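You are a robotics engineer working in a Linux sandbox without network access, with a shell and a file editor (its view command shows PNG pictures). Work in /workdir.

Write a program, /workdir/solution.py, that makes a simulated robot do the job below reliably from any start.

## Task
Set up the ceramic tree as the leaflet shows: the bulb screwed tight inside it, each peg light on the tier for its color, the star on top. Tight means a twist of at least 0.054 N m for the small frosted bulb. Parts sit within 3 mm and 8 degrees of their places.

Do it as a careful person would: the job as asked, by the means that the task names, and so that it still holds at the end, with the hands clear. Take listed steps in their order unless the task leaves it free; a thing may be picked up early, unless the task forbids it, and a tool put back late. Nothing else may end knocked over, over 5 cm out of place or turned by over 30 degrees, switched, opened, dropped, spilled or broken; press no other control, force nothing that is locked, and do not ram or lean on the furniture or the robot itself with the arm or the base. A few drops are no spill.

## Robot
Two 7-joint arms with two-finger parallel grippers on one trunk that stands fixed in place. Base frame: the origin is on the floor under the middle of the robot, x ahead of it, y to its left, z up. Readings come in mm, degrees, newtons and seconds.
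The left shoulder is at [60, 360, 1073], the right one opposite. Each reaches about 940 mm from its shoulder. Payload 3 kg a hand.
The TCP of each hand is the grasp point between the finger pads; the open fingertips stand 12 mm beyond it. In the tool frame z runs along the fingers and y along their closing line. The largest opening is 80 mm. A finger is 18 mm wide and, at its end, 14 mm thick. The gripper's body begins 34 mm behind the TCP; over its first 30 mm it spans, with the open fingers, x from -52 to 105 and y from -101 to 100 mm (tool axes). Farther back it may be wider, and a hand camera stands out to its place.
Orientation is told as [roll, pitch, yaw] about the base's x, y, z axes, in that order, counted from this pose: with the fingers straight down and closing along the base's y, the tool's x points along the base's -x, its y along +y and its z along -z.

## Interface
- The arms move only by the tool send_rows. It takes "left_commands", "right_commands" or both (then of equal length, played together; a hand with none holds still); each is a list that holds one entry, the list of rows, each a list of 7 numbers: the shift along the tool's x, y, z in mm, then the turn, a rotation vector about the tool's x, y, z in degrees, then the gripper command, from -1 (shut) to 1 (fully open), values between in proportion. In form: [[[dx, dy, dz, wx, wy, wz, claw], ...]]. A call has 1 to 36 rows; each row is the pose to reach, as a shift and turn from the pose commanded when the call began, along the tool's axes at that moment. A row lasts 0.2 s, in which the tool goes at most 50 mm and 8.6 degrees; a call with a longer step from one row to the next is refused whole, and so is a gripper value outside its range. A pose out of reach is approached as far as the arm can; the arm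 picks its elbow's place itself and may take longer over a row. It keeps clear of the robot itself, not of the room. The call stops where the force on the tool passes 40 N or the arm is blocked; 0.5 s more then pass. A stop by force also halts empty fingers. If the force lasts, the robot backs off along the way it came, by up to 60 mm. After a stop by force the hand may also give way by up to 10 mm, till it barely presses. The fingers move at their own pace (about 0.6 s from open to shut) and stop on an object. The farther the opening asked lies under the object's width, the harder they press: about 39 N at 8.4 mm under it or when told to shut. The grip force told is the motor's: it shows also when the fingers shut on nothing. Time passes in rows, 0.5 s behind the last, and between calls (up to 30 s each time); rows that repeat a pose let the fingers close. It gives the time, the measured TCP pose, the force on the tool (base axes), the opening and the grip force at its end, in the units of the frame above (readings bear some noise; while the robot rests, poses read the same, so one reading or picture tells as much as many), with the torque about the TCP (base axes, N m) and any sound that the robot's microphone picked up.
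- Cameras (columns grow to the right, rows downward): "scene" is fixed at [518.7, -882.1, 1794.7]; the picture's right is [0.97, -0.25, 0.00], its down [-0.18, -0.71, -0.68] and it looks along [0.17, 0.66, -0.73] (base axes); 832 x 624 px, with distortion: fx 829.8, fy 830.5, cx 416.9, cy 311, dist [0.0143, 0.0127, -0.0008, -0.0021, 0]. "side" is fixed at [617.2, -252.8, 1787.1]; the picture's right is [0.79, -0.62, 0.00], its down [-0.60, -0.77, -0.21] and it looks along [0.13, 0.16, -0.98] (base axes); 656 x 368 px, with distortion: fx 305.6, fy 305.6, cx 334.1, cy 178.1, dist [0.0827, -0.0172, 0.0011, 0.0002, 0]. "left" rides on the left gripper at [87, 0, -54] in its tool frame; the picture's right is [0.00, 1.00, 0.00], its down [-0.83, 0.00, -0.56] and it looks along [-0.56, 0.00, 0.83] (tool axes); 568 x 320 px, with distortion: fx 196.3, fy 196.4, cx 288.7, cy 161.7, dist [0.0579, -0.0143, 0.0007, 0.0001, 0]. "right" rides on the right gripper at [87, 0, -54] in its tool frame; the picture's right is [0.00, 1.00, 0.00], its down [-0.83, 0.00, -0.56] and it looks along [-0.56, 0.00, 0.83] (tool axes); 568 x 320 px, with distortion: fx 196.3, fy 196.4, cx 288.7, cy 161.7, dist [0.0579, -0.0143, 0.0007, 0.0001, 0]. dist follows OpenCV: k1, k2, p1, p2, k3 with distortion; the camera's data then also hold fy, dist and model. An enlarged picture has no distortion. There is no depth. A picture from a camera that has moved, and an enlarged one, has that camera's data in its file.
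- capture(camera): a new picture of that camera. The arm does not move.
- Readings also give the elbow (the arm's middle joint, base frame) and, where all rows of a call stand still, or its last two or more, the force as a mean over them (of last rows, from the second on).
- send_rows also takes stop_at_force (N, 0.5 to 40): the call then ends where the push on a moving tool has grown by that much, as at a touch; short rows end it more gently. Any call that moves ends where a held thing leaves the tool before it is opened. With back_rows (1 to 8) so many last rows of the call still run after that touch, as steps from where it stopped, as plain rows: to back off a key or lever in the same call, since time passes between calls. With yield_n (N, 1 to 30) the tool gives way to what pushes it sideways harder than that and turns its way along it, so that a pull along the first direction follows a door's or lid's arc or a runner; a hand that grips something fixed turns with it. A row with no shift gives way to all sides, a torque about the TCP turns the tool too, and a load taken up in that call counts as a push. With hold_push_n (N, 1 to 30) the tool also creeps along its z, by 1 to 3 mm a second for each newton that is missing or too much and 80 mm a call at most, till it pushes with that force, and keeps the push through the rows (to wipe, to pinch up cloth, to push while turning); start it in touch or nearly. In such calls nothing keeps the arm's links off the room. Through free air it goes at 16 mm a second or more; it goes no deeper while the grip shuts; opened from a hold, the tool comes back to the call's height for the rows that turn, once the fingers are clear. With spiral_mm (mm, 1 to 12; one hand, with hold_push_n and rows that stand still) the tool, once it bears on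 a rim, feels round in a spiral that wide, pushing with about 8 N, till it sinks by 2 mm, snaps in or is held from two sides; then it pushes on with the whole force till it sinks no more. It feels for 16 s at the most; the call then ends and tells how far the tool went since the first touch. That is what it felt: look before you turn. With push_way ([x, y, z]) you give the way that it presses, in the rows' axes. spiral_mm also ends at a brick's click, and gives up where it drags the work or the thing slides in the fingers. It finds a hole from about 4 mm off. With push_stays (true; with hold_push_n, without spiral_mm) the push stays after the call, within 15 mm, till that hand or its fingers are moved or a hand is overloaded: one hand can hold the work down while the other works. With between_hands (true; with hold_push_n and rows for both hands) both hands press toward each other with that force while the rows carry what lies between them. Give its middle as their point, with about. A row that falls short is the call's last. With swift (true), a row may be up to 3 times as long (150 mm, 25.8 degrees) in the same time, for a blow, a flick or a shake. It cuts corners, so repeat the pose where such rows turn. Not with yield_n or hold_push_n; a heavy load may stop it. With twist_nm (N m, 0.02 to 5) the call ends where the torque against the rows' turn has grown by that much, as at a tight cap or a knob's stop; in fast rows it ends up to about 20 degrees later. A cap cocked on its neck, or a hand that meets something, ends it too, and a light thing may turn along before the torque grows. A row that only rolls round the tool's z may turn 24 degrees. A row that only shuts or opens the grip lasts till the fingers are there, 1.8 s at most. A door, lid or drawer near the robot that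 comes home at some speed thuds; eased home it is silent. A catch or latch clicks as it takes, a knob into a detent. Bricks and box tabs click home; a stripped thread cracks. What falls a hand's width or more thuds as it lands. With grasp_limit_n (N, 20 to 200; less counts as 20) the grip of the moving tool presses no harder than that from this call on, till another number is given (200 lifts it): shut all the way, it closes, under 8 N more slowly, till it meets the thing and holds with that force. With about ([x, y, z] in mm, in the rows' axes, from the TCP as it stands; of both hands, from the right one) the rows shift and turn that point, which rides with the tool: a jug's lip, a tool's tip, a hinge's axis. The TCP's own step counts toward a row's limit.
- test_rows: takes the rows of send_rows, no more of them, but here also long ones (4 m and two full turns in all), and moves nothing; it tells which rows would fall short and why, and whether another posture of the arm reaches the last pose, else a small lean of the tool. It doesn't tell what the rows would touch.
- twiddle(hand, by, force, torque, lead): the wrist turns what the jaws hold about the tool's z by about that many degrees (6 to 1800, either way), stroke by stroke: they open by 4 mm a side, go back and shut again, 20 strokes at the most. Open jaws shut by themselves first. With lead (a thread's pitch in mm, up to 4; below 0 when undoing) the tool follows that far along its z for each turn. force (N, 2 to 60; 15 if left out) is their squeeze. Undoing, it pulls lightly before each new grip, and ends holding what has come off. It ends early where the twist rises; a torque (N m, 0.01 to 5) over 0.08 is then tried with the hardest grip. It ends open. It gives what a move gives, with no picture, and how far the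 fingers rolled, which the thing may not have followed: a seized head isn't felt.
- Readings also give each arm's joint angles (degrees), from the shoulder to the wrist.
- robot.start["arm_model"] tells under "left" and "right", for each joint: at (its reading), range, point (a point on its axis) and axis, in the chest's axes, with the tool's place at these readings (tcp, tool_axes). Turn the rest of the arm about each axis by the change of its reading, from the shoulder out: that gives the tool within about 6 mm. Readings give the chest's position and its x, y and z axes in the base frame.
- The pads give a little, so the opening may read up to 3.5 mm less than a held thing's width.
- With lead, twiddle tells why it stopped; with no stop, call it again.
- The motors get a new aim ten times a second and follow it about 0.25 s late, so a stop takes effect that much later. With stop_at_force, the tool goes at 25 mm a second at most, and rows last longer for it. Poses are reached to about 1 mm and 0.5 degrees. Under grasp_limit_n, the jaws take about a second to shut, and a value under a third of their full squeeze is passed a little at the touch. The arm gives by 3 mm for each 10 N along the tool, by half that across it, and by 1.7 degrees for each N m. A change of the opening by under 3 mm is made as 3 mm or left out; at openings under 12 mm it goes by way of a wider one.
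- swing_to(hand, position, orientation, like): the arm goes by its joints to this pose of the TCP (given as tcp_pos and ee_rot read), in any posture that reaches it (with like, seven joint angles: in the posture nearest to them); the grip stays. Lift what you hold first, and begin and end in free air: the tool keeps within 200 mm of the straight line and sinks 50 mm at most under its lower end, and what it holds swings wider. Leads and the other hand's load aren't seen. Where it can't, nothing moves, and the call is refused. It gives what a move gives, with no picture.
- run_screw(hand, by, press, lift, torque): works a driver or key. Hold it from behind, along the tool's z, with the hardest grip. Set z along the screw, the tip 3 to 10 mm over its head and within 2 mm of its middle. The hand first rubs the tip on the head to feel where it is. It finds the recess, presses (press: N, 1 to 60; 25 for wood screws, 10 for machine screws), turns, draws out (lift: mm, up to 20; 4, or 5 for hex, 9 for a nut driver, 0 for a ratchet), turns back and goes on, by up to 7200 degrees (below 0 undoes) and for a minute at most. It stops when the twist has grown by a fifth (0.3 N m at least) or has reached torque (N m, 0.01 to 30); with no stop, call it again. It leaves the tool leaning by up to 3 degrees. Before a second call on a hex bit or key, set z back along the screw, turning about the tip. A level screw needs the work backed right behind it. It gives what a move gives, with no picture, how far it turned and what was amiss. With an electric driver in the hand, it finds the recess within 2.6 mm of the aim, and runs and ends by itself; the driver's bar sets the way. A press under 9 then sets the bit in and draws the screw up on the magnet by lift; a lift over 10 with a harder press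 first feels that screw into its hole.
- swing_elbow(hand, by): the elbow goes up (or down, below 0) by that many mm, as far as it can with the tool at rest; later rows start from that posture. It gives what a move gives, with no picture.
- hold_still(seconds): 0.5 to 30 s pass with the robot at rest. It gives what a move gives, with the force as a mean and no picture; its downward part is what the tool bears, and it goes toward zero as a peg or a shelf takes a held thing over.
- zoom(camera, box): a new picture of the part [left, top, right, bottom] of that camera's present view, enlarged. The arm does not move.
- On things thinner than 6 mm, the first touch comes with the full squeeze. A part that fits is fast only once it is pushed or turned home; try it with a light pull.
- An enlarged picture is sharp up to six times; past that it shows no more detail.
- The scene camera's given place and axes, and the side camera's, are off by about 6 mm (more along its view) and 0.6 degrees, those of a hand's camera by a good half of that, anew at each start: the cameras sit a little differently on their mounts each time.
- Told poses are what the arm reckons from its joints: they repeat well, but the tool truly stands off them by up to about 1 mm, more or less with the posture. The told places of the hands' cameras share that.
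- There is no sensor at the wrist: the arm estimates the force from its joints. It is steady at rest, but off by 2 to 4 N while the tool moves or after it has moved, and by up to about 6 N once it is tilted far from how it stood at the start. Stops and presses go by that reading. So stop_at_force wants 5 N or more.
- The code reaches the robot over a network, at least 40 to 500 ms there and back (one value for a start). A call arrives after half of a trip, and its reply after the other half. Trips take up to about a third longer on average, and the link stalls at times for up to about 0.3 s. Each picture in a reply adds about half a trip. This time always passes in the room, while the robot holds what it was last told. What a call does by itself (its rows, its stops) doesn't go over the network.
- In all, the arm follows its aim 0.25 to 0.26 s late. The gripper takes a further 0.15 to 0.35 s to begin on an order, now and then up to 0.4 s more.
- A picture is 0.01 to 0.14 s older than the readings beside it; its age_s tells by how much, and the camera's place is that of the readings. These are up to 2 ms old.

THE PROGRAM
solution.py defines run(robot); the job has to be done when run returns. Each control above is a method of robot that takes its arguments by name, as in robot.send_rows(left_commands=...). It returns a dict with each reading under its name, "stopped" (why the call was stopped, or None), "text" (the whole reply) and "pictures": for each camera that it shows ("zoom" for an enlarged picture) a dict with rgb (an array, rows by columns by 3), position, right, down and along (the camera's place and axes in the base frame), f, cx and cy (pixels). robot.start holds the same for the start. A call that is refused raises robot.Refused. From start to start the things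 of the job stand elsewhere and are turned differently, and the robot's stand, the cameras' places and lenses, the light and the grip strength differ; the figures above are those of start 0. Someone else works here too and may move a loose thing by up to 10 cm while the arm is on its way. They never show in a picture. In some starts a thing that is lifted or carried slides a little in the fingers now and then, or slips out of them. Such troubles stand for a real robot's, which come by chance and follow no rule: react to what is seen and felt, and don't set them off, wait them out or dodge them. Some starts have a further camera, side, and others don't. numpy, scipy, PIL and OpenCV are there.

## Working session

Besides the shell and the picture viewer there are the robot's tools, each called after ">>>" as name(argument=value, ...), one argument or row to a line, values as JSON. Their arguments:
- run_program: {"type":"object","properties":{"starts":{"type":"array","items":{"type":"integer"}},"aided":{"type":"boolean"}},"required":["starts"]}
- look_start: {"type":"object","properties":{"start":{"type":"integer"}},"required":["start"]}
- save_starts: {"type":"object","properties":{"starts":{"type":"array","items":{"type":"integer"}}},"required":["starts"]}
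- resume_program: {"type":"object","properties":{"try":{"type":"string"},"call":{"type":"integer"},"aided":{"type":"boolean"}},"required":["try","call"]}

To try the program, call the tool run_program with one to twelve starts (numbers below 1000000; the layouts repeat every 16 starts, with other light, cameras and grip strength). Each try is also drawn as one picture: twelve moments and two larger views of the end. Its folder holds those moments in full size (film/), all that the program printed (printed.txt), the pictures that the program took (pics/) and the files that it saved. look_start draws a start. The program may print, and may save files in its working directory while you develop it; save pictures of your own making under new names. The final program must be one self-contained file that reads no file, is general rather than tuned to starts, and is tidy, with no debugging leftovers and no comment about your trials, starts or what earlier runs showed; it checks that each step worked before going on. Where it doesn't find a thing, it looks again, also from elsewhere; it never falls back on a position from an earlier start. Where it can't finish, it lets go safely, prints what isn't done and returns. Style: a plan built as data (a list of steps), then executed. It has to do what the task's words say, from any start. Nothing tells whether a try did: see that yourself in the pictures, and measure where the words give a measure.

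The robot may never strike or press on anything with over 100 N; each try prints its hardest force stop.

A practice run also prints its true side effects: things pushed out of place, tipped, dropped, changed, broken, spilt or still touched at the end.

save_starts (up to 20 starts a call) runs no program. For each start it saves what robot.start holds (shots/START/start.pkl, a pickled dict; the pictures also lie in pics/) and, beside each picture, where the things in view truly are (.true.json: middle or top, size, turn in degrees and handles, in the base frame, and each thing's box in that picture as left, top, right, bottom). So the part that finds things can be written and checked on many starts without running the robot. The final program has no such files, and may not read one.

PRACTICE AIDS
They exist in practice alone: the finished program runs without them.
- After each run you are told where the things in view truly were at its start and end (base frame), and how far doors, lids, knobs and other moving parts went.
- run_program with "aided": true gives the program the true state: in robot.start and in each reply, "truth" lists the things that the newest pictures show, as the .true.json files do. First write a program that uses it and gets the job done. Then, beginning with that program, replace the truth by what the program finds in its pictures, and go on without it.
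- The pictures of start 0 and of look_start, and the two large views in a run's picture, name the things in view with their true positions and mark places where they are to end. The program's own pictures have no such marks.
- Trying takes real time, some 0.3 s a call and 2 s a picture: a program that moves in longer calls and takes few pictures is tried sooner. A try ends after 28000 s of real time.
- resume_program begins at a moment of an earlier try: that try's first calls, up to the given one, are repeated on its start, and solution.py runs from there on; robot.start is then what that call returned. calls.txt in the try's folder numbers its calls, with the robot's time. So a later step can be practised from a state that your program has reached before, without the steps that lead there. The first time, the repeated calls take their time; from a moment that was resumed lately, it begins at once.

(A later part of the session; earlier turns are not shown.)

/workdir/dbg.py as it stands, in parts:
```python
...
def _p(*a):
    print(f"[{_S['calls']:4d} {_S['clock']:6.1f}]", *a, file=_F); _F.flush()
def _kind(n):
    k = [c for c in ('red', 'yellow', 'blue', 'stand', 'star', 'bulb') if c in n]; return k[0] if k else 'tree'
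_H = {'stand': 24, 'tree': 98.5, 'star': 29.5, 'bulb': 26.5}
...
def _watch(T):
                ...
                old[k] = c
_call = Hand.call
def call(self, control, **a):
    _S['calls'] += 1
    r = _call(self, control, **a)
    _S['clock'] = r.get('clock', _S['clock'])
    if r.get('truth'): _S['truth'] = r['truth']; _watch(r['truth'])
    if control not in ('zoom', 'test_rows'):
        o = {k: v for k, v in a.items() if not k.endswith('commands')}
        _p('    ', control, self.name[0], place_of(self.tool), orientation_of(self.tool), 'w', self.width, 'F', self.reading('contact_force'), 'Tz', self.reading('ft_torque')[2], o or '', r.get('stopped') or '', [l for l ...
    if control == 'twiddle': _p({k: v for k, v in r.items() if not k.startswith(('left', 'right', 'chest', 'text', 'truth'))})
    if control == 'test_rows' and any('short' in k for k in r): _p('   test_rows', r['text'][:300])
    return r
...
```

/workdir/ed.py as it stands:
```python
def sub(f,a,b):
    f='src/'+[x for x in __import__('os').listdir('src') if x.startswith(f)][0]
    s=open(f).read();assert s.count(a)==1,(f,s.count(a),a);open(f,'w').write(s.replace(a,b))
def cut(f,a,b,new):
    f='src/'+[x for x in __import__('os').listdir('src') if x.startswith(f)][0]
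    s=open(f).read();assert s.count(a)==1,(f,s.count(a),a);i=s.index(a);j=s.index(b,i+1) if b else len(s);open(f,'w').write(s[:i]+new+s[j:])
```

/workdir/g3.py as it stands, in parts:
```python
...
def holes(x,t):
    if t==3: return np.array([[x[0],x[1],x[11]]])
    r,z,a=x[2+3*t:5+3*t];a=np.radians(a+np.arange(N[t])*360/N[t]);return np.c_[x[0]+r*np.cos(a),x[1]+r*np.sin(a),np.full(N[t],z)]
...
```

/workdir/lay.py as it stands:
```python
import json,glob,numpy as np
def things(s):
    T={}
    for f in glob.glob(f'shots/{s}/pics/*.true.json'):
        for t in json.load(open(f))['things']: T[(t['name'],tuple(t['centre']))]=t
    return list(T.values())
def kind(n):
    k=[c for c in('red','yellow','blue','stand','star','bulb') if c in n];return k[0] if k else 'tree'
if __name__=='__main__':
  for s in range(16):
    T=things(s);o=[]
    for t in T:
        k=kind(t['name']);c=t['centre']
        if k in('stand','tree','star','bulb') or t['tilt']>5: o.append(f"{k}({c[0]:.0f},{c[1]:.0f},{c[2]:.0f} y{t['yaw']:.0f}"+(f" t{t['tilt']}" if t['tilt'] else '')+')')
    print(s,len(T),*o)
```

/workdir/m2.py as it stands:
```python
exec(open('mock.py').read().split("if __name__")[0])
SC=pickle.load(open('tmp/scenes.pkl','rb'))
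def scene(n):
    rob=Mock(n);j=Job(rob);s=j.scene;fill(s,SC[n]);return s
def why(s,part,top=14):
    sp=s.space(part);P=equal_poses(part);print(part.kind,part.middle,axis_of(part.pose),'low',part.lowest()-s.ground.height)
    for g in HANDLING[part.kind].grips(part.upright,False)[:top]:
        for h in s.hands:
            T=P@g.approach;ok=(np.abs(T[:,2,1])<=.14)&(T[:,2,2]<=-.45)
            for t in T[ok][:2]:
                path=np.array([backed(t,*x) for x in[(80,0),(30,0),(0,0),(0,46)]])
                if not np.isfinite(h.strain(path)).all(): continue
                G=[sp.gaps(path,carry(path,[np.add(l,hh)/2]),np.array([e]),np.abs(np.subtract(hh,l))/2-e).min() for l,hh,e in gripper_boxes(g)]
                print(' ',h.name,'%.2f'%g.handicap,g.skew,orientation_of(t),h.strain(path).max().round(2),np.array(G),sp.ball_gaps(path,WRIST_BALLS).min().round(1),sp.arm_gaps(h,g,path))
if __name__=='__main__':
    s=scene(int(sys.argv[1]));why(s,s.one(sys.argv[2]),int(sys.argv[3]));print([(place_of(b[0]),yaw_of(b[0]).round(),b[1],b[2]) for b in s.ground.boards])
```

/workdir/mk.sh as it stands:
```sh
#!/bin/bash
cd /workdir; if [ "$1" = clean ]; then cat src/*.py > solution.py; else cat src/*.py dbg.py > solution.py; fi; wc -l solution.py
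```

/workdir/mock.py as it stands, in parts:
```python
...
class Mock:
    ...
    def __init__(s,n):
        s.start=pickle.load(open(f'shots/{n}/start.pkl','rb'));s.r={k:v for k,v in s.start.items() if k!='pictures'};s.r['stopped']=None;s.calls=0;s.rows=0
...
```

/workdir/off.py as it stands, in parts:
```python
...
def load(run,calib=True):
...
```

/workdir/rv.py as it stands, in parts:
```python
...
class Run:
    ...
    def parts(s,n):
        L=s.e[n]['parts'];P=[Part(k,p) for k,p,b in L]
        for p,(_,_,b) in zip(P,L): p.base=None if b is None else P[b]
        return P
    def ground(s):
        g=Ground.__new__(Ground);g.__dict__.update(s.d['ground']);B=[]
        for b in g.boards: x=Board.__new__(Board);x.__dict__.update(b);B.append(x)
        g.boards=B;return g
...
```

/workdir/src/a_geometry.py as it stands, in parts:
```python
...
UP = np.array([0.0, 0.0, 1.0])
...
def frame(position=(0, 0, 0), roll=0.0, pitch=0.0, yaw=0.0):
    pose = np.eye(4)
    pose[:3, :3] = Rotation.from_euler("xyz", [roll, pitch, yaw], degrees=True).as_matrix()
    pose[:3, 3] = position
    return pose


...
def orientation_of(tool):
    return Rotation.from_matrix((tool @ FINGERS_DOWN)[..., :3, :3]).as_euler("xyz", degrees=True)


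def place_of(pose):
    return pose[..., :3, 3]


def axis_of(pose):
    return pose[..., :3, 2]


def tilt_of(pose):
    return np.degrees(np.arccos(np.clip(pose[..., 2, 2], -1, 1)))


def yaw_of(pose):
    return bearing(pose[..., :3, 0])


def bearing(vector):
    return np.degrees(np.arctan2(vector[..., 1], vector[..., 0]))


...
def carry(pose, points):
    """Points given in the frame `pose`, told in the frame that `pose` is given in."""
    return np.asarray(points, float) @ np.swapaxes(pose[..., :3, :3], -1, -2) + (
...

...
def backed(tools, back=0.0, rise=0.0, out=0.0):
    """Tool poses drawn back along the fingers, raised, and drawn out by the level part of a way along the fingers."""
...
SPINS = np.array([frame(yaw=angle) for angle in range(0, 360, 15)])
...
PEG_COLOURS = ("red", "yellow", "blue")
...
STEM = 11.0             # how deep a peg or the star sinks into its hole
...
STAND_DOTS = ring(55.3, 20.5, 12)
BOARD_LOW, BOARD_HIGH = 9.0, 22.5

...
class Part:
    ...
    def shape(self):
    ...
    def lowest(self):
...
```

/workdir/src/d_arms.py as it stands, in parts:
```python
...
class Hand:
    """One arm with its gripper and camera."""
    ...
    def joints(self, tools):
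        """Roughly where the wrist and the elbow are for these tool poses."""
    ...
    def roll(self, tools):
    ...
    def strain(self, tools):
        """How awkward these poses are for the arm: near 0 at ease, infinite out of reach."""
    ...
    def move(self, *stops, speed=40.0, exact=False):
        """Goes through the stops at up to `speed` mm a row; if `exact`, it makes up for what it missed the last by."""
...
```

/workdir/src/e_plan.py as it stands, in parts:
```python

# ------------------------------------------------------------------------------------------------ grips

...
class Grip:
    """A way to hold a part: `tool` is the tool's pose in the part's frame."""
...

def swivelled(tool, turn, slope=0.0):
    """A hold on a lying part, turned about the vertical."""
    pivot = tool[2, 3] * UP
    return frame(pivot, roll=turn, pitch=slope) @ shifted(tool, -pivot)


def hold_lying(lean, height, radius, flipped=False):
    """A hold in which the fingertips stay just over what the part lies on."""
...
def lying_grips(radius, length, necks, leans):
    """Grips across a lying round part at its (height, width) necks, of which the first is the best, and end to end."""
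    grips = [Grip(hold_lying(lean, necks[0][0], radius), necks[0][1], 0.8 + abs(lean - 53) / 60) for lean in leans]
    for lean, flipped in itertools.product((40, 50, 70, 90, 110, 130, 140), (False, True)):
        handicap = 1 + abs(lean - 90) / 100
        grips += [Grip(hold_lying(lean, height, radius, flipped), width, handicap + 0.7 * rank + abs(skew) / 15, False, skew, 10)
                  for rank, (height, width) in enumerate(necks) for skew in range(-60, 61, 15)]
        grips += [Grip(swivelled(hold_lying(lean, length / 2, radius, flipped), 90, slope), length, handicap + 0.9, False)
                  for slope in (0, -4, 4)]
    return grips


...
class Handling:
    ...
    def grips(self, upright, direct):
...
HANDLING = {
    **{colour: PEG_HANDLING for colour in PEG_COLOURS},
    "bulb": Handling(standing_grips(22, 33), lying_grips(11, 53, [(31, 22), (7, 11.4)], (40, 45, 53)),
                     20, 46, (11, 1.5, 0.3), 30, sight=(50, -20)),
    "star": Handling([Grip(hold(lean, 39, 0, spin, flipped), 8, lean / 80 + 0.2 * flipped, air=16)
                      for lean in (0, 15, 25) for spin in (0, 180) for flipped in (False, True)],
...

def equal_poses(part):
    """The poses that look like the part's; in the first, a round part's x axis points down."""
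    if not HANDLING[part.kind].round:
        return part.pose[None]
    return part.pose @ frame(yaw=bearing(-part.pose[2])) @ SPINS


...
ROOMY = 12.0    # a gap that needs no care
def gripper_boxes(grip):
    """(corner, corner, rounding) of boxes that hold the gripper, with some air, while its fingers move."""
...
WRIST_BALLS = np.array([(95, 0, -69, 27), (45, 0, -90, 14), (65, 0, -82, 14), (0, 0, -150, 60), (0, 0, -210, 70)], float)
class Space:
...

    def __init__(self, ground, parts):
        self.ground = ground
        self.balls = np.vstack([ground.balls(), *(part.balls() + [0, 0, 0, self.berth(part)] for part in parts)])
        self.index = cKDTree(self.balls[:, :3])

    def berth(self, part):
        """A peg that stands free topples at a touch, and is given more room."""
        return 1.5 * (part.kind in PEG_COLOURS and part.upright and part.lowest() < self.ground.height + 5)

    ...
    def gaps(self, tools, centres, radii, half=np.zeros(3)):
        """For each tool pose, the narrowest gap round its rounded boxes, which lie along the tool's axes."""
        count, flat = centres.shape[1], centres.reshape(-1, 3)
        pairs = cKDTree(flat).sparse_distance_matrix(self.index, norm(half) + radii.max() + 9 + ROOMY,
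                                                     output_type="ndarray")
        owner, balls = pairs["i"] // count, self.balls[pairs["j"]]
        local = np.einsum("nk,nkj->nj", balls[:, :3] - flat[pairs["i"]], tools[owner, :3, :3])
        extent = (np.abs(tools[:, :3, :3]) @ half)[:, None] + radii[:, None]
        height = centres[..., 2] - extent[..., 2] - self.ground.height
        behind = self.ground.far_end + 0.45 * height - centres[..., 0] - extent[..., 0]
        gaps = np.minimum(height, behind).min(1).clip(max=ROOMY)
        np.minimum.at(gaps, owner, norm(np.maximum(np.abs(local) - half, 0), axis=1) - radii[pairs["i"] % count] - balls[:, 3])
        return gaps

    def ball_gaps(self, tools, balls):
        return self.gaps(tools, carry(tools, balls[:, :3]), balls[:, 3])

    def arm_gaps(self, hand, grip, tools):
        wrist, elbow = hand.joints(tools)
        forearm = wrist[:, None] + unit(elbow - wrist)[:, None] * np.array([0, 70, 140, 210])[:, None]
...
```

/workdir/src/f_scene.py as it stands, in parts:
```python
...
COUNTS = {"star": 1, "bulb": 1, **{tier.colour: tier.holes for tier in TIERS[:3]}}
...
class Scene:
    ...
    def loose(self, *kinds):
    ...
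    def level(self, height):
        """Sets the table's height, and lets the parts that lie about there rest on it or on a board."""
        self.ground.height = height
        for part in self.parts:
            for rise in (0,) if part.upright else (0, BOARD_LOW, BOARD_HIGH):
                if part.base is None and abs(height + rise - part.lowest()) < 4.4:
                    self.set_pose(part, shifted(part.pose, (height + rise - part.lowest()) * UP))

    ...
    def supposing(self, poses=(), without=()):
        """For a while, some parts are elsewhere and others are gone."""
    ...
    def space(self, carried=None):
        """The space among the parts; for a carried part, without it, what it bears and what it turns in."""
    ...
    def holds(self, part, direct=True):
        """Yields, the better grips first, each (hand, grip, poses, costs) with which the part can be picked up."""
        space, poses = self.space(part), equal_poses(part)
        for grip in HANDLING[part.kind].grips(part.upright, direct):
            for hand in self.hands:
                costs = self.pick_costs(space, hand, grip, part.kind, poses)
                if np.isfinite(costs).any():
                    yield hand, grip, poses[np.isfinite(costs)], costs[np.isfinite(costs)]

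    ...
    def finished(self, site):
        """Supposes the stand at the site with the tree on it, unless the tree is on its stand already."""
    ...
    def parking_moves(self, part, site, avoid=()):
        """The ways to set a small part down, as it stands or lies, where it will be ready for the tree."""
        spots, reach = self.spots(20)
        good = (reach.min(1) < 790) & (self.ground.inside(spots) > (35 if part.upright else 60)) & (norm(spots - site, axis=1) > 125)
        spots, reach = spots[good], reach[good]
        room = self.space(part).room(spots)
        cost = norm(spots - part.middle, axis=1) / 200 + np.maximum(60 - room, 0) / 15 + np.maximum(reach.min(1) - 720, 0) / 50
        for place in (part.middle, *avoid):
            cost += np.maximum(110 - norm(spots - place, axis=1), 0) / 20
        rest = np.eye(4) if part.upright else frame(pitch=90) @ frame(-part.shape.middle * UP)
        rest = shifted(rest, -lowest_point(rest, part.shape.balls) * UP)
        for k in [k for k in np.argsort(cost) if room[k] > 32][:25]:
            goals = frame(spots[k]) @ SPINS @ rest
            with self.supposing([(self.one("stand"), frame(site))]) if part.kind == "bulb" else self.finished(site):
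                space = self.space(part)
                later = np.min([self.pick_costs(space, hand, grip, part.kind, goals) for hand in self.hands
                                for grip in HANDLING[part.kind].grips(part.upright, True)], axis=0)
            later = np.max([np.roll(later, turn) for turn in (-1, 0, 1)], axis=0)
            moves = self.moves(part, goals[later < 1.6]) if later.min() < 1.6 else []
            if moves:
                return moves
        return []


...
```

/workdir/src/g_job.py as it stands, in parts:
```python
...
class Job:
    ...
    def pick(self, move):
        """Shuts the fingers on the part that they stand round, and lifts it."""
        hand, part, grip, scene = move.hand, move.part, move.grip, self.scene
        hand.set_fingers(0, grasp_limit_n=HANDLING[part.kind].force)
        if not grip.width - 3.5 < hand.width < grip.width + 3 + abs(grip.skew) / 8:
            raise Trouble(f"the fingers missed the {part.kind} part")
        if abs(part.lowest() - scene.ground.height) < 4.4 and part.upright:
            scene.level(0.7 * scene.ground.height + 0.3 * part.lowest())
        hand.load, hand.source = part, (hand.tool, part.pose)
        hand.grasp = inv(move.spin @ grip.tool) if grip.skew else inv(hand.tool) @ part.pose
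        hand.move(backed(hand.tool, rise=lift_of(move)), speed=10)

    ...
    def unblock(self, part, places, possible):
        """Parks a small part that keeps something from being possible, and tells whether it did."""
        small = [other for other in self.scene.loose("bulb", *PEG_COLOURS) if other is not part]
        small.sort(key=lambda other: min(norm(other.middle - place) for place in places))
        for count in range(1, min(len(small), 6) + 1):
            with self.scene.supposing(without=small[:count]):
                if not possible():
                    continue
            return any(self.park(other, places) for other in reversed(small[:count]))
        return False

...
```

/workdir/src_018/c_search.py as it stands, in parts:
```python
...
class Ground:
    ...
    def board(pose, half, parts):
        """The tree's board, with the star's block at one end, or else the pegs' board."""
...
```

```bash
cd /workdir; python3 - <<'E'
from m2 import *
for n in (0,5):
    s=scene(n);print(n,s.ground.height,s.ground.far_end,[(place_of(b.pose)[:2],round(yaw_of(b.pose)),b.half) for b in s.ground.boards])
    for p in s.parts: print('  ',p.kind,p.middle,'tilt %.0f'%tilt_of(p.pose),'brg %.0f'%bearing(axis_of(p.pose)),'low %.1f'%(p.lowest()-s.ground.height), 'best', min([g.handicap+c.min() for h,g,_,c in s.holds(p,False)],default=None) if p.kind in COUNTS else '')
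E
```

```text
0 750.8585918072079 937.4100826475925 [(array([740.9, 255. ]), 175, array([144.5, 109.9])), (array([ 741.2, -205.1]), 177, array([109.7,  85.4]))]
   stand [852.4  10.1 791.9] tilt 0 brg 0 low 0.0 best 
   tree [776.2 253.1 838.8] tilt 0 brg 120 low 8.8 best 
   star [623.5 220.6 800.1] tilt 0 brg 0 low 14.6 best 1.749484902322979
   bulb [643.  360.2 770.9] tilt 89 brg -10 low 9.0 best 3.2285961809474455
   red [ 745.9 -351.8  769.9] tilt 0 brg 0 low 0.0 best 9.081814996329838e-05
   red [ 838.1 -323.1  769.9] tilt 0 brg 0 low 0.0 best 0.00018633401387662643
   red [ 590.2 -281.2  769.9] tilt 0 brg 0 low 0.0 best 0.0009365343406878216
   red [ 717.3 -204.4  780.8] tilt 0 brg 0 low 11.0 best 1.4212563658774773
   red [851.3 -75.5 757. ] tilt 96 brg 98 low 0.0 best None
   yellow [ 715.  -254.3  780.6] tilt 0 brg 0 low 10.8 best 1.4790963984358003
   yellow [ 767.  -206.5  780.8] tilt 0 brg 0 low 10.9 best 1.441998490417865
   yellow [ 585.8 -190.3  769.9] tilt 0 brg 0 low 0.0 best 9.080211117369798e-05
   yellow [680.3 -66.  769.9] tilt 0 brg 0 low 0.0 best 0.01200857797879183
   blue [ 572.5 -106.3  756.8] tilt 92 brg -39 low 0.0 best 2.3037654997473385
   blue [660.5 -22.  769.9] tilt 0 brg 0 low 0.0 best 9.084426553866873e-05
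   blue [ 764.9 -256.6  780.4] tilt 0 brg 0 low 10.5 best 1.5799404133981594
5 751.5302440564651 971.9272735495931 [(array([779.6, 370. ]), 4, array([144.8, 110.4])), (array([ 747.7, -120.8]), 0, array([108.,  84.]))]
   stand [821.3 116.9 792.5] tilt 0 brg 0 low 0.0 best 
   tree [781.6 361.2 839.1] tilt 0 brg -163 low 8.4 best 
   star [668.9 318.3 800.1] tilt 0 brg 0 low 13.9 best None
   bulb [766.5 236.8 762.5] tilt 90 brg -134 low 0.0 best 5.084899522183779
   red [ 612.5 -217.7  770.5] tilt 0 brg 0 low 0.0 best 0.00035750954922990715
   red [886.9 -76.8 770.5] tilt 0 brg 0 low 0.0 best 4.078704483087798
   red [872.8 -46.6 770.5] tilt 0 brg 0 low 0.0 best 2.636819148655024
   red [624.5 143.1 770.5] tilt 0 brg 0 low 0.0 best 9.279044897470154e-05
   red [ 723.8 -120.2  779.6] tilt 0 brg 0 low 9.1 best 2.490626890588507
   yellow [ 723.7 -170.4  780.3] tilt 0 brg 0 low 9.8 best 1.9346064391356705
   yellow [ 773.7 -120.4  780.1] tilt 0 brg 0 low 9.6 best 2.0881522563428527
   yellow [668.2  69.3 770.5] tilt 0 brg 0 low 0.0 best 0.12872472198049292
   yellow [ 578.7 -113.6  770.5] tilt 0 brg 0 low 0.0 best 9.216963186544871e-05
   blue [ 690.1 -223.8  770.5] tilt 0 brg 0 low 0.0 best 0.00047784849319021795
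   blue [621.5  76.3 770.5] tilt 0 brg 0 low 0.0 best 9.344512087413539e-05
   blue [ 774.2 -170.4  779. ] tilt 0 brg 0 low 8.5 best None
```

```bash
cd /workdir; python3 - <<'E'
from ed import *
sub('f','''        """Sets the table's height, and lets the parts that lie about there rest on it or on a board."""''','''        """Sets the table's height, and lets the parts that are about there rest on it, on a board or in its holes."""''')
sub('f','''            for rise in (0,) if part.upright else (0, BOARD_LOW, BOARD_HIGH):
''','''            standing = (0, BOARD_HIGH - STEM) if part.kind in PEG_COLOURS else (0,)
            for rise in standing if part.upright else (0, BOARD_LOW, BOARD_HIGH):
''')
E
python3 - <<'E'
from m2 import *
s=scene(0);p=s.parts[8];site=np.array([670,50,s.ground.height])
with s.finished(site):
  with s.supposing(without=[q for q in s.loose(*PEG_COLOURS) if q is not p]):
    sp=s.space(p);P=equal_poses(p);out=[]
    for g in HANDLING['red'].grips(False,False):
        for h in s.hands:
            T=P@g.approach;ok=(np.abs(T[:,2,1])<=.14)&(T[:,2,2]<=-.45)
            for t in T[ok]:
                path=np.array([backed(t,*x) for x in[(80,0),(30,0),(0,0),(0,46)]]);w,e=h.joints(path)
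                span=norm(w-h.shoulder,axis=1).max()
                G=[sp.gaps(path,carry(path,[np.add(l,hh)/2]),np.array([e]),np.abs(np.subtract(hh,l))/2-e).min() for l,hh,e in gripper_boxes(g)]
                if span<730: out.append((min(G)+min(0,716-span),h.name,'%.2f'%g.handicap,g.skew,g.width,orientation_of(t),'span %.0f roll %.0f'%(span,h.roll(t)),h.strain(path).max().round(2),np.array(G),sp.ball_gaps(path,WRIST_BALLS).min().round(1)))
    for o in sorted(out,key=lambda o:-o[0])[:16]: print(*o[1:])
E
```

```text
right 2.10 0.0 39 [ -2.2 -20.    8.3] span 705 roll -57 0.7 [ 0.6 12.   2.7 10.2 12.  12.  12. ] 12.0
right 2.10 0.0 39 [   2.2   20.  -171.7] span 705 roll 123 1.14 [ 2.7 10.2  0.6 12.  12.  12.  12. ] 12.0
right 2.30 0.0 39 [ -2.4 -25.1   7.5] span 697 roll -57 0.44 [ 0.3 12.   2.5  9.3 12.  12.  12. ] 10.8
right 2.30 0.0 39 [   2.4   25.1 -172.5] span 697 roll 123 0.87 [ 2.5  9.3  0.3 12.  12.  12.  12. ] 12.0
right 5.40 60 11.6 [  2.4 -24.   35.5] span 701 roll -29 0.52 [ 1.8 12.   0.2 12.  12.  12.  12. ] -10.3
right 5.40 60 11.6 [  -2.4   24.  -144.5] span 701 roll 151 1.53 [ 0.2 12.   1.8 12.  12.  12.  12. ] 12.0
right 3.40 30 11.6 [ -3.7 -34.7  69.8] span 698 roll 5 0.45 [ 0.1 12.   2.1 12.   7.3 12.  12. ] -29.5
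right 3.40 30 11.6 [   3.7   34.7 -110.2] span 698 roll -175 inf [ 2.1 12.   0.1 12.   7.3 12.   1. ] 12.0
right 3.50 30 11.6 [ -4.2 -44.7  70.6] span 691 roll 6 0.28 [-0.  10.5  1.9 12.   6.8 12.  12. ] -31.9
right 2.10 0.0 39 [ -2.6 -34.9  10.1] span 677 roll -55 0.02 [-0.2 12.   2.1  6.9  9.8  4.3 12. ] -9.6
right 2.10 0.0 39 [   2.6   34.9 -169.9] span 677 roll 125 0.49 [ 2.1  6.9 -0.2 12.   9.8  4.3 12. ] 12.0
right 2.40 0.0 39 [ -2.6 -35.    8. ] span 682 roll -57 0.06 [-0.2 12.   2.   6.9  9.7  4.3 12. ] -9.9
right 2.40 0.0 39 [   2.6   35.  -172. ] span 682 roll 123 0.49 [ 2.   6.9 -0.2 12.   9.7  4.3 12. ] 12.0
right 5.20 -60 11.6 [ -2.7  36.  157.1] span 690 roll 92 0.38 [-0.3  9.6  1.4 12.   3.3 12.  12. ] -6.7
right 5.20 -60 11.6 [  2.7 -36.  -22.9] span 690 roll -88 0.36 [ 1.4 12.  -0.3  9.6  3.3 12.  12. ] -14.1
right 5.50 60 11.6 [  2.6 -34.   35. ] span 685 roll -30 0.11 [ 1.3 12.  -0.4 12.  12.  12.  12. ] -30.1
```

```bash
cd /workdir; python3 - <<'E'
from ed import *
sub('e','''def swivelled(tool, turn, slope=0.0):''','''def swivelled(tool, turn):''')
sub('e','frame(pivot, roll=turn, pitch=slope)','frame(pivot, roll=turn)')
sub('e','''        grips += [Grip(swivelled(hold_lying(lean, length / 2, radius, flipped), 90, slope), length, handicap + 0.9, False)
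                  for slope in (0, -4, 4)]
''','''        grips.append(Grip(swivelled(hold_lying(lean, length / 2, radius, flipped), 90), length, handicap + 0.9, False))
''')
cut('e','def equal_poses(part):','# -------','''def equal_poses(part, levelled):
    """The poses that look like the part's; in the first, a round part's x axis points down."""
    if not HANDLING[part.kind].round:
        return part.pose[None]
    pose, middle = part.pose @ frame(yaw=bearing(-part.pose[2])), part.shape.middle * UP
    if levelled and abs(tilt_of(pose) - 90) < 21:
        pose = pose @ frame(middle, pitch=90 - tilt_of(pose)) @ frame(-middle)
    return pose @ SPINS


''')
sub('f','''        space, poses = self.space(part), equal_poses(part)
        for grip in HANDLING[part.kind].grips(part.upright, direct):
            for hand in self.hands:
''','''        space = self.space(part)
        for grip in HANDLING[part.kind].grips(part.upright, direct):
            poses = equal_poses(part, levelled=not grip.direct)
            for hand in self.hands:
''')
sub('g','''        hand.grasp = inv(move.spin @ grip.tool) if grip.skew else inv(hand.tool) @ part.pose''','''        hand.grasp = inv(hand.tool) @ part.pose if grip.direct else inv(move.spin @ grip.tool)''')
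sub('g','''        small = [other for other in self.scene.loose("bulb", *PEG_COLOURS) if other is not part]
''','''        small = [other for other in self.scene.loose("bulb", *PEG_COLOURS) if other is not part and not possible()]
''')
sub('g','''        small = [other for other in self.scene.loose("bulb", *PEG_COLOURS) if other is not part and not possible()]
''','''        if possible():
            return False
        small = [other for other in self.scene.loose("bulb", *PEG_COLOURS) if other is not part]
''')
E
python3 - <<'E'
from m2 import *
p=Part('red',frame((1,2,3),pitch=96,yaw=40)@frame(yaw=77));P=equal_poses(p,True);print(tilt_of(P[0]),P[0][:3,0],Part('red',P[0]).middle-p.middle)
E
(for n in 0 2 4 8 9; do timeout 130 python3 -u mock.py $n; done > tmp/m1.txt 2>&1 &  for n in 5 3 15 14 13; do timeout 130 python3 -u mock.py $n; done > tmp/m2.txt 2>&1; wait); cat tmp/m1.txt tmp/m2.txt | grep -v "is set up" | uniq | cut -c1-420
```

```text
90.0 [ 0.  0. -1.] [0. 0. 0.]
0 OK site [669.9  50.  750.9] t11 calls 309 rows 3037 Rblue~0.1 Lstan~0.8 Lbulb~3.8 Lbulb>2.0 Rred~5.0 Ltree>0.0 Rred>1.7 Lred>0.5 Rred>0.5 Rred>0.8 Ltree>0.1 Rred>4.0 Ryell>0.5 Lyell>0.4 Ryell>2.2 Ltree>0.1 Ryell>1.9 Rblue>2.3 Rblue>3.0 Ltree>0.4 Rblue>3.6 Lstar>0.2
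2 OK site [750.1  90.  750.3] t6 calls 290 rows 2798 Ryell~3.4 Lstan~1.0 Rbulb~3.8 Rbulb>2.7 Ltree>0.0 Rred>1.2 Lred>0.6 Lred>2.6 Ltree>0.3 Rred>1.7 Lred>0.5 Ryell>1.8 Lyell>0.4 Ltree>0.5 Ryell>1.9 Ryell>3.4 Rblue>0.9 Lblue>0.8 Ltree>0.3 Rblue>2.2 Lstar>0.2
4 OK site [669.9  20.  750.4] t8 calls 290 rows 2801 Rstan~0.9 Lbulb~3.7 Lbulb>2.3 Rred~4.6 Ltree>0.0 Rred>0.8 Rred>1.6 Rred>0.8 Rtree>0.7 Rred>0.5 Rred>0.5 Ryell>1.4 Ryell>1.9 Ryell>2.9 Rtree>0.1 Ryell>0.4 Lblue>0.9 Rblue>0.7 Ltree>0.2 Rblue>2.2 Lstar>0.0
8 OK site [710.    0.  748.6] t7 calls 284 rows 2588 Lred~0.3 Rblue~0.0 Rstan~1.0 Rbulb~5.7 Rbulb>2.4 Ltree>0.0 Rred>1.2 Rred>0.7 Lred>0.7 Lred>0.9 Rtree>0.2 Rred>1.8 Ryell>1.8 Ryell>2.3 Ryell>1.3 Lyell>0.9 Rblue>0.9 Lblue>0.7 Rtree>0.2 Rblue>2.2 Lstar>0.3
9 OK site [629.8 -10.  749.1] t29 calls 302 rows 2906 Ryell~0.2 Rblue~0.1 Rstan~0.6 Lbulb~2.8 Lbulb>2.1 Ltree>0.0 Rred>0.4 Rred>0.7 Rred>2.2 Rred>1.4 Rred~3.8 Ltree>0.2 Rred>3.2 Ryell>0.5 Ryell>0.9 Ryell>3.0 Ltree>0.2 Ryell>1.9 Rblue>0.8 Lblue>0.8 Rblue>2.4 Lstar>0.0
5 OK site [769.9 110.  751.5] t6 calls 313 rows 3055 Rred~5.1 Rred~2.0 Lstan~0.2 Lbulb~6.1 Rbulb>2.2 Ltree>0.2 Rred>0.5 Lred>0.4 Rred>1.7 Ltree>0.8 Lred>0.5 Ltree>0.8 Rred>0.5 Lyell>0.9 Ryell>2.2 Lyell>2.1 Ltree>0.7 Ryell>0.4 Lblue>1.0 Rblue>2.5 Ltree>0.9 Rblue>2.2 Lstar>0.4
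3 OK site [700.1 110.  751.5] t7 calls 288 rows 2724 Ryell~0.1 Lstan~0.3 Rbulb~6.2 Rbulb>2.2 Ltree>0.0 Rred>0.5 Lred>1.9 Rred>0.8 Lred>0.8 Ltree>0.2 Rred>0.4 Ryell>0.6 Ryell>0.4 Lyell>2.4 Ltree>0.1 Lyell>2.2 Rblue>0.9 Lblue>0.8 Ltree>0.1 Rblue>2.1 Lstar>0.1
15 OK site [730.1  40.  751.3] t11 calls 334 rows 3087 Rred~0.4 Ryell~0.0 Rred~5.6 Lstan~1.0 Lbulb~7.1 Lbulb>2.5 Ltree>0.0 Rred>0.5 Rred>0.5 Lred>0.6 Ltree>0.4 Rred>1.8 Ltree>0.2 Rred>3.9 Lyell>0.4 Ryell>1.8 Ltree>0.4 Ryell>1.8 Lblue~0.4 Ryell>0.8 Rblue>1.0 Rblue>3.5 Ltree>0.3 Rblue>2.2 Lstar>0.3
14 OK site [739.8  60.  749.7] t7 calls 317 rows 2974 Rred~0.2 Lred~0.1 Lyell~0.1 Rred~3.1 Lyell~0.6 Lstan~0.7 Lbulb>3.0 Ltree>0.0 Rred>2.6 Rred>0.4 Lred>0.4 Ltree>0.4 Rred>1.8 Rred>0.4 Ryell>1.8 Ryell>2.1 Lyell>0.4 Ltree>0.3 Lyell>0.4 Rblue>0.8 Lblue>1.0 Ltree>0.3 Rblue>2.2 Rstar>0.2
13 OK site [770.1  80.  750.4] t6 calls 285 rows 2583 Ryell~0.1 Lstan~0.4 Lbulb~3.9 Rbulb>2.4 Ltree>0.5 Rred>0.5 Lred>0.7 Lred>2.1 Ltree>1.3 Rred>0.4 Rred>0.6 Ryell>1.1 Lyell>0.6 Ryell>3.4 Ltree>1.3 Ryell>1.9 Rblue>0.9 Lblue>1.0 Ltree>1.2 Rblue>2.2 Lstar>0.6
```

```bash
cd /workdir; python3 - <<'E'
import lay,numpy as np
for n in (0,5,8):
    for t in lay.things(n):
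        if t['foot_top_z'][0]>752: print(n,t['name'],t['centre'],t['foot_top_z'],t['size'] if 'size' in t else '',t['tilt'])
from m2 import *
s=scene(8)
for p in s.loose(*PEG_COLOURS):
    if p.lowest()>s.ground.height+5 and p.upright:
        sp=s.space(p);g=HANDLING['red'].standing[0];T=equal_poses(p,False)@g.tool
        print(p.kind,p.lowest()-s.ground.height,sp.arm_gaps(s.hands[1],g,T).round(1))
E
```

```text
0 green ceramic tree [774.0, 255.0, 857.0] [759.0, 956.0] [172.0, 166.0, 197.0] 0
0 red peg light [719.0, -204.0, 780.0] [761.0, 800.0] [12.0, 12.0, 39.0] 0
0 yellow peg light [769.0, -206.0, 780.0] [761.0, 800.0] [12.0, 12.0, 39.0] 0
0 yellow peg light [717.0, -254.0, 780.0] [761.0, 800.0] [12.0, 12.0, 39.0] 0
0 blue peg light [767.0, -256.0, 780.0] [761.0, 800.0] [12.0, 12.0, 39.0] 0
0 gold tree star [622.0, 222.0, 791.0] [762.0, 821.0] [42.0, 12.0, 59.0] 0
0 small frosted bulb [637.0, 363.0, 770.0] [759.0, 781.0] [22.0, 22.0, 53.0] 90
5 green ceramic tree [781.0, 361.0, 857.0] [759.0, 956.0] [172.0, 166.0, 197.0] 0
5 red peg light [725.0, -120.0, 780.0] [761.0, 800.0] [12.0, 12.0, 39.0] 0
5 yellow peg light [775.0, -120.0, 780.0] [761.0, 800.0] [12.0, 12.0, 39.0] 0
5 yellow peg light [725.0, -170.0, 780.0] [761.0, 800.0] [12.0, 12.0, 39.0] 0
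5 blue peg light [775.0, -170.0, 780.0] [761.0, 800.0] [12.0, 12.0, 39.0] 0
5 gold tree star [668.0, 319.0, 791.0] [762.0, 821.0] [42.0, 12.0, 59.0] 0
8 green ceramic tree [775.0, 211.0, 857.0] [759.0, 956.0] [172.0, 166.0, 197.0] 0
8 red peg light [730.0, -214.0, 780.0] [761.0, 800.0] [12.0, 12.0, 39.0] 0
8 yellow peg light [780.0, -213.0, 780.0] [761.0, 800.0] [12.0, 12.0, 39.0] 0
8 yellow peg light [730.0, -264.0, 780.0] [761.0, 800.0] [12.0, 12.0, 39.0] 0
8 blue peg light [780.0, -263.0, 780.0] [761.0, 800.0] [12.0, 12.0, 39.0] 0
8 gold tree star [622.0, 181.0, 791.0] [762.0, 821.0] [42.0, 12.0, 59.0] 0
8 small frosted bulb [649.0, 127.0, 770.0] [759.0, 781.0] [22.0, 22.0, 53.0] 90
red 11.5 [ 1.4  1.3  1.3  1.4  1.3 -7.   0.6  1.4  1.3  1.5 -3.9  1.3  1.3  1.3  1.3 -7.6  1.3  1.4  1.3  1.3  1.3  1.3  1.3  1.3]
yellow 11.5 [1.2 1.2 1.3 1.4 1.3 1.4 1.3 1.4 1.3 1.5 1.3 1.4 1.3 1.2 1.2 1.3 1.3 1.4 1.3 1.3 1.3 1.2 1.3 1.2]
yellow 11.5 [ 1.3  1.4  1.3  1.5  1.3  1.3 -6.1 -0.1  1.3  1.5  1.3  1.4  1.3  1.4  1.3  1.4  1.3  1.3  1.4  1.3  1.3  1.4  1.3  1.3]
blue 11.5 [ 1.2  1.2  1.3  1.4  1.3  1.4  1.3  1.4  1.3  1.5  1.3  1.3  1.3 -0.5  1.3  1.2  1.3  1.4  1.3  1.3  1.3  1.2  1.3  1.3]
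```

```bash
cd /workdir; python3 - <<'E'
from ed import *
sub('a','BOARD_LOW, BOARD_HIGH = 9.0, 22.5','BOARD_LOW, BOARD_HIGH = 9.0, 22.0')
cut('e','    def __init__(self, ground, parts):','    def berth','''    def __init__(self, ground, parts):
        self.ground, boards = ground, ground.balls()
        self.balls = np.vstack([boards, *(part.balls() + [0, 0, 0, self.berth(part)] for part in parts)])
        self.index, self.first_part = cKDTree(self.balls[:, :3]), len(boards)

''')
cut('e','''        """For each tool pose, the narrowest gap''','    def ball_gaps','''        """For each tool pose, the narrowest gap round its rounded boxes, which lie along the tool's axes.

        To come close to the table or a board does no harm, so gaps to these count up to 2 mm more.
        """
        count, flat = centres.shape[1], centres.reshape(-1, 3)
        pairs = cKDTree(flat).sparse_distance_matrix(self.index, norm(half) + radii.max() + 9 + ROOMY,
                                                     output_type="ndarray")
        owner, balls = pairs["i"] // count, self.balls[pairs["j"]]
        local = np.einsum("nk,nkj->nj", balls[:, :3] - flat[pairs["i"]], tools[owner, :3, :3])
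        near = norm(np.maximum(np.abs(local) - half, 0), axis=1) - radii[pairs["i"] % count] - balls[:, 3]
        extent = (np.abs(tools[:, :3, :3]) @ half)[:, None] + radii[:, None]
        height = centres[..., 2] - extent[..., 2] - self.ground.height
        behind = self.ground.far_end + 0.45 * height - centres[..., 0] - extent[..., 0]
        gaps = np.minimum(height + 2 * height.clip(0, 1), behind).min(1).clip(max=ROOMY)
        np.minimum.at(gaps, owner, near + 2 * near.clip(0, 1) * (pairs["j"] < self.first_part))
        return gaps

''')
s=open('dbg.py').read()
s=s.replace("""_call = Hand.call
""","""_G = {}
def _slide(T):
    for h in _S['job'].hands:
        L = [t for t in T if h.load and _kind(t['name']) == h.load.kind]
        if not L:
            if not h.load: _G.pop(h.name, None)
            continue
        c = carry(h.tool @ h.grasp, _H.get(h.load.kind, 19.5) * UP); t = min(L, key=lambda t: norm(c - t['centre']))
        if norm(c - t['centre']) > 25: continue
        loc = carry(inv(h.tool), t['centre']); old = _G.get(h.name)
        if old and old[0] is h.source and norm(loc - old[1]) > 2.5: _p('  SLIDE', h.load.kind, 'tool axes', loc - old[1], 'base', h.tool[:3, :3] @ (loc - old[1]), 'tilt', t['tilt'])
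        _G[h.name] = (h.source, loc)
_call = Hand.call
""").replace("_watch(r['truth'])","_watch(r['truth']); _slide(r['truth'])")
open('dbg.py','w').write(s)
E
(for n in 0 2 4 8 9 1 6 7; do timeout 130 python3 -u mock.py $n; done > tmp/m1.txt 2>&1 &  for n in 5 3 15 14 13 10 11 12; do timeout 130 python3 -u mock.py $n; done > tmp/m2.txt 2>&1; wait); cat tmp/m1.txt tmp/m2.txt | grep -v "is set up" | uniq | cut -c1-420; ./mk.sh
```

```text
0 OK site [669.9  50.  750.9] t11 calls 318 rows 3107 Rblue~0.1 Lstan~0.8 Lbulb~2.9 Lbulb>1.5 Rred~5.4 Ltree>0.0 Rred>1.1 Lred>0.5 Rred>0.5 Rred>0.8 Rtree>0.3 Rred>3.2 Ryell>0.4 Lyell>0.4 Ryell>1.4 Rtree>0.1 Ryell>1.3 Rblue>1.7 Rblue>3.0 Rblue~3.0 Rtree>0.1 Rblue>2.8 Lstar>0.1
2 OK site [750.1  90.  750.3] t6 calls 290 rows 2797 Ryell~2.2 Lstan~1.0 Rbulb~2.9 Rbulb>2.2 Ltree>0.0 Rred>1.1 Lred>0.6 Lred>2.1 Ltree>0.3 Rred>1.5 Lred>0.5 Ryell>1.2 Lyell>0.4 Ltree>0.5 Ryell>1.3 Ryell>2.8 Rblue>0.9 Lblue>0.8 Ltree>0.3 Rblue>1.6 Lstar>0.2
4 OK site [669.9  20.  750.4] t8 calls 290 rows 2822 Rstan~0.9 Lbulb~2.8 Lbulb>1.9 Rred~4.5 Ltree>0.0 Rred>0.8 Rred>1.1 Rred>0.8 Rtree>0.7 Rred>0.5 Rred>0.5 Ryell>1.4 Ryell>1.4 Ryell>2.3 Rtree>0.1 Ryell>0.4 Lblue>0.8 Rblue>0.7 Ltree>0.2 Rblue>1.6 Lstar>0.0
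8 OK site [710.    0.  748.6] t7 calls 284 rows 2588 Lred~0.3 Rblue~0.0 Rstan~0.9 Rbulb~4.6 Rbulb>2.2 Ltree>0.0 Rred>1.1 Rred>0.7 Lred>0.7 Lred>0.9 Rtree>0.2 Rred>1.3 Ryell>1.2 Ryell>1.7 Ryell>1.2 Lyell>0.9 Rblue>0.9 Lblue>0.7 Rtree>0.2 Rblue>1.6 Lstar>0.3
9 OK site [629.8 -10.  749.1] t30 calls 303 rows 2912 Ryell~0.2 Rblue~0.1 Rstan~0.6 Lbulb~1.9 Lbulb>1.7 Ltree>0.0 Rred>0.4 Rred>0.7 Rred>1.6 Rred>1.3 Rred~2.2 Ltree>0.2 Rred>3.4 Ryell>0.5 Ryell>0.9 Ryell>2.4 Ltree>0.2 Ryell>1.3 Rblue>0.8 Lblue>0.8 Rblue>1.8 Lstar>0.0
1 OK site [640.  20. 752.] t5 calls 284 rows 2668 Lred~0.2 Rblue~0.6 Rstan~0.2 Lbulb>2.6 Ltree>0.0 Rred>0.4 Lred>0.5 Rred>1.3 Rred>0.7 Rtree>0.2 Rred>0.4 Lyell>0.4 Ryell>1.2 Ryell>1.3 Ltree>0.1 Ryell>0.6 Rblue>0.8 Rblue>2.7 Rtree>0.2 Rblue>2.5 Lstar>0.1
6 OK site [740.   30.  749.5] t6 calls 290 rows 2680 Rblue~0.1 Lstan~0.6 Lbulb~2.8 Lbulb>1.5 Ltree>0.3 Rred>0.7 Lred>0.5 Rred>1.4 Ltree>0.8 Rred>0.8 Rred>0.4 Ryell>0.4 Lyell>0.6 Ryell>1.5 Ltree>0.9 Ryell>1.2 Rblue>0.9 Ltree>1.1 Rblue>1.6 Rblue>1.1 Rstar>0.3
7 OK site [729.9  80.  750.4] t5 calls 266 rows 2427 Lbulb~2.0 Lstan~0.4 Lbulb>1.4 Ltree>0.0 Rred>0.6 Rred>0.6 Lred>1.2 Lred>1.4 Ltree>0.1 Rred>0.4 Lyell>0.5 Ryell>1.3 Lyell>1.4 Ltree>0.2 Ryell>0.7 Lblue>1.0 Rblue>1.8 Lblue>2.3 Lstar>0.2
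5 OK site [769.9 110.  751.5] t6 calls 311 rows 2979 Rred~5.1 Rred~2.0 Lstan~0.2 Lbulb~4.9 Rbulb>1.6 Ltree>0.2 Rred>0.5 Lred>0.4 Rred>1.1 Ltree>0.8 Lred>0.4 Ltree>0.8 Rred>0.5 Lyell>0.9 Ryell>1.6 Lyell>1.5 Ltree>0.7 Ryell>0.4 Lblue>1.0 Rblue>3.4 Ltree>0.5 Lblue>1.7 Lstar>0.4
3 OK site [700.1 110.  751.5] t6 calls 288 rows 2724 Ryell~0.1 Lstan~0.3 Rbulb~5.6 Rbulb>1.8 Ltree>0.0 Rred>0.4 Lred>1.2 Rred>0.7 Lred>0.8 Ltree>0.2 Rred>0.4 Ryell>0.6 Ryell>0.4 Lyell>1.9 Ltree>0.1 Lyell>1.6 Rblue>0.9 Lblue>0.8 Ltree>0.1 Rblue>1.5 Lstar>0.1
15 OK site [730.1  40.  751.3] t12 calls 322 rows 2930 Rred~0.4 Ryell~0.0 Rred~4.1 Lstan~1.0 Lbulb~6.2 Lbulb>2.3 Ltree>0.0 Rred>0.5 Rred>0.5 Lred>0.6 Ltree>0.4 Rred>1.2 Rred>3.0 Ryell>0.4 Ryell>1.2 Ltree>0.5 Ryell>1.3 Lblue~0.4 Ryell>0.6 Rblue>0.9 Ltree>0.7 Rblue>1.2 Rblue>2.1 Lstar>0.3
14 OK site [739.8  60.  749.7] t6 calls 317 rows 3012 Rred~0.2 Lred~0.1 Lyell~0.0 Rred~3.1 Lyell~0.3 Lstan~0.6 Lbulb>2.8 Ltree>0.0 Rred>2.6 Rred>0.4 Lred>0.4 Lred>3.3 Ltree>0.2 Rred>0.4 Ryell>1.2 Ryell>1.6 Lyell>1.0 Ltree>0.3 Lyell>0.4 Lblue>1.0 Rblue>1.3 Ltree>0.5 Rblue>1.6 Rstar>0.2
13 OK site [770.1  80.  750.4] t6 calls 285 rows 2594 Ryell~0.1 Lstan~0.4 Lbulb~3.1 Rbulb>1.8 Ltree>0.5 Rred>0.5 Lred>0.7 Lred>1.6 Ltree>1.3 Rred>0.4 Rred>0.6 Ryell>1.1 Lyell>0.6 Ryell>2.9 Ltree>1.2 Lyell>3.4 Rblue>0.9 Lblue>2.5 Ltree>1.1 Rblue>1.7 Lstar>0.4
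10 OK site [720.1  80.  749. ] t6 calls 297 rows 2723 Ryell~0.4 Rblue~0.3 Lstan~0.2 Lbulb~2.3 Lbulb>2.0 Ltree>0.0 Rred>0.6 Rred>0.5 Lred>0.5 Lred>3.5 Ltree>0.1 Rred>0.5 Ryell>0.6 Lyell>1.5 Lyell>1.4 Ltree>0.1 Ryell>0.4 Rblue>1.0 Rblue>2.9 Ltree>0.4 Rblue>0.7 Lstar>0.2
11 OK site [770.   90.  751.4] t6 calls 275 rows 2505 Lbulb~2.1 Lstan~0.5 Rbulb>2.3 Ltree>0.4 Rred>1.5 Rred>0.8 Lred>0.4 Ltree>1.1 Lred>1.4 Lred>0.9 Ryell>0.8 Ryell>1.4 Lyell>3.3 Ltree>1.0 Ryell>0.4 Rblue>1.1 Ltree>1.4 Rblue>1.6 Rblue>2.5 Lstar>0.3
12 OK site [770.   80.  750.5] t5 calls 261 rows 2385 Lstan~0.2 Lbulb>2.2 Ltree>0.5 Rred>0.9 Lred>0.6 Lred>1.2 Rred>1.5 Ltree>1.2 Rred>0.4 Ryell>1.3 Ryell>1.1 Lyell>0.4 Ltree>1.2 Lyell>3.1 Rblue>0.8 Lblue>0.8 Ltree>1.3 Rblue>1.6 Lstar>0.3
2250 solution.py
```

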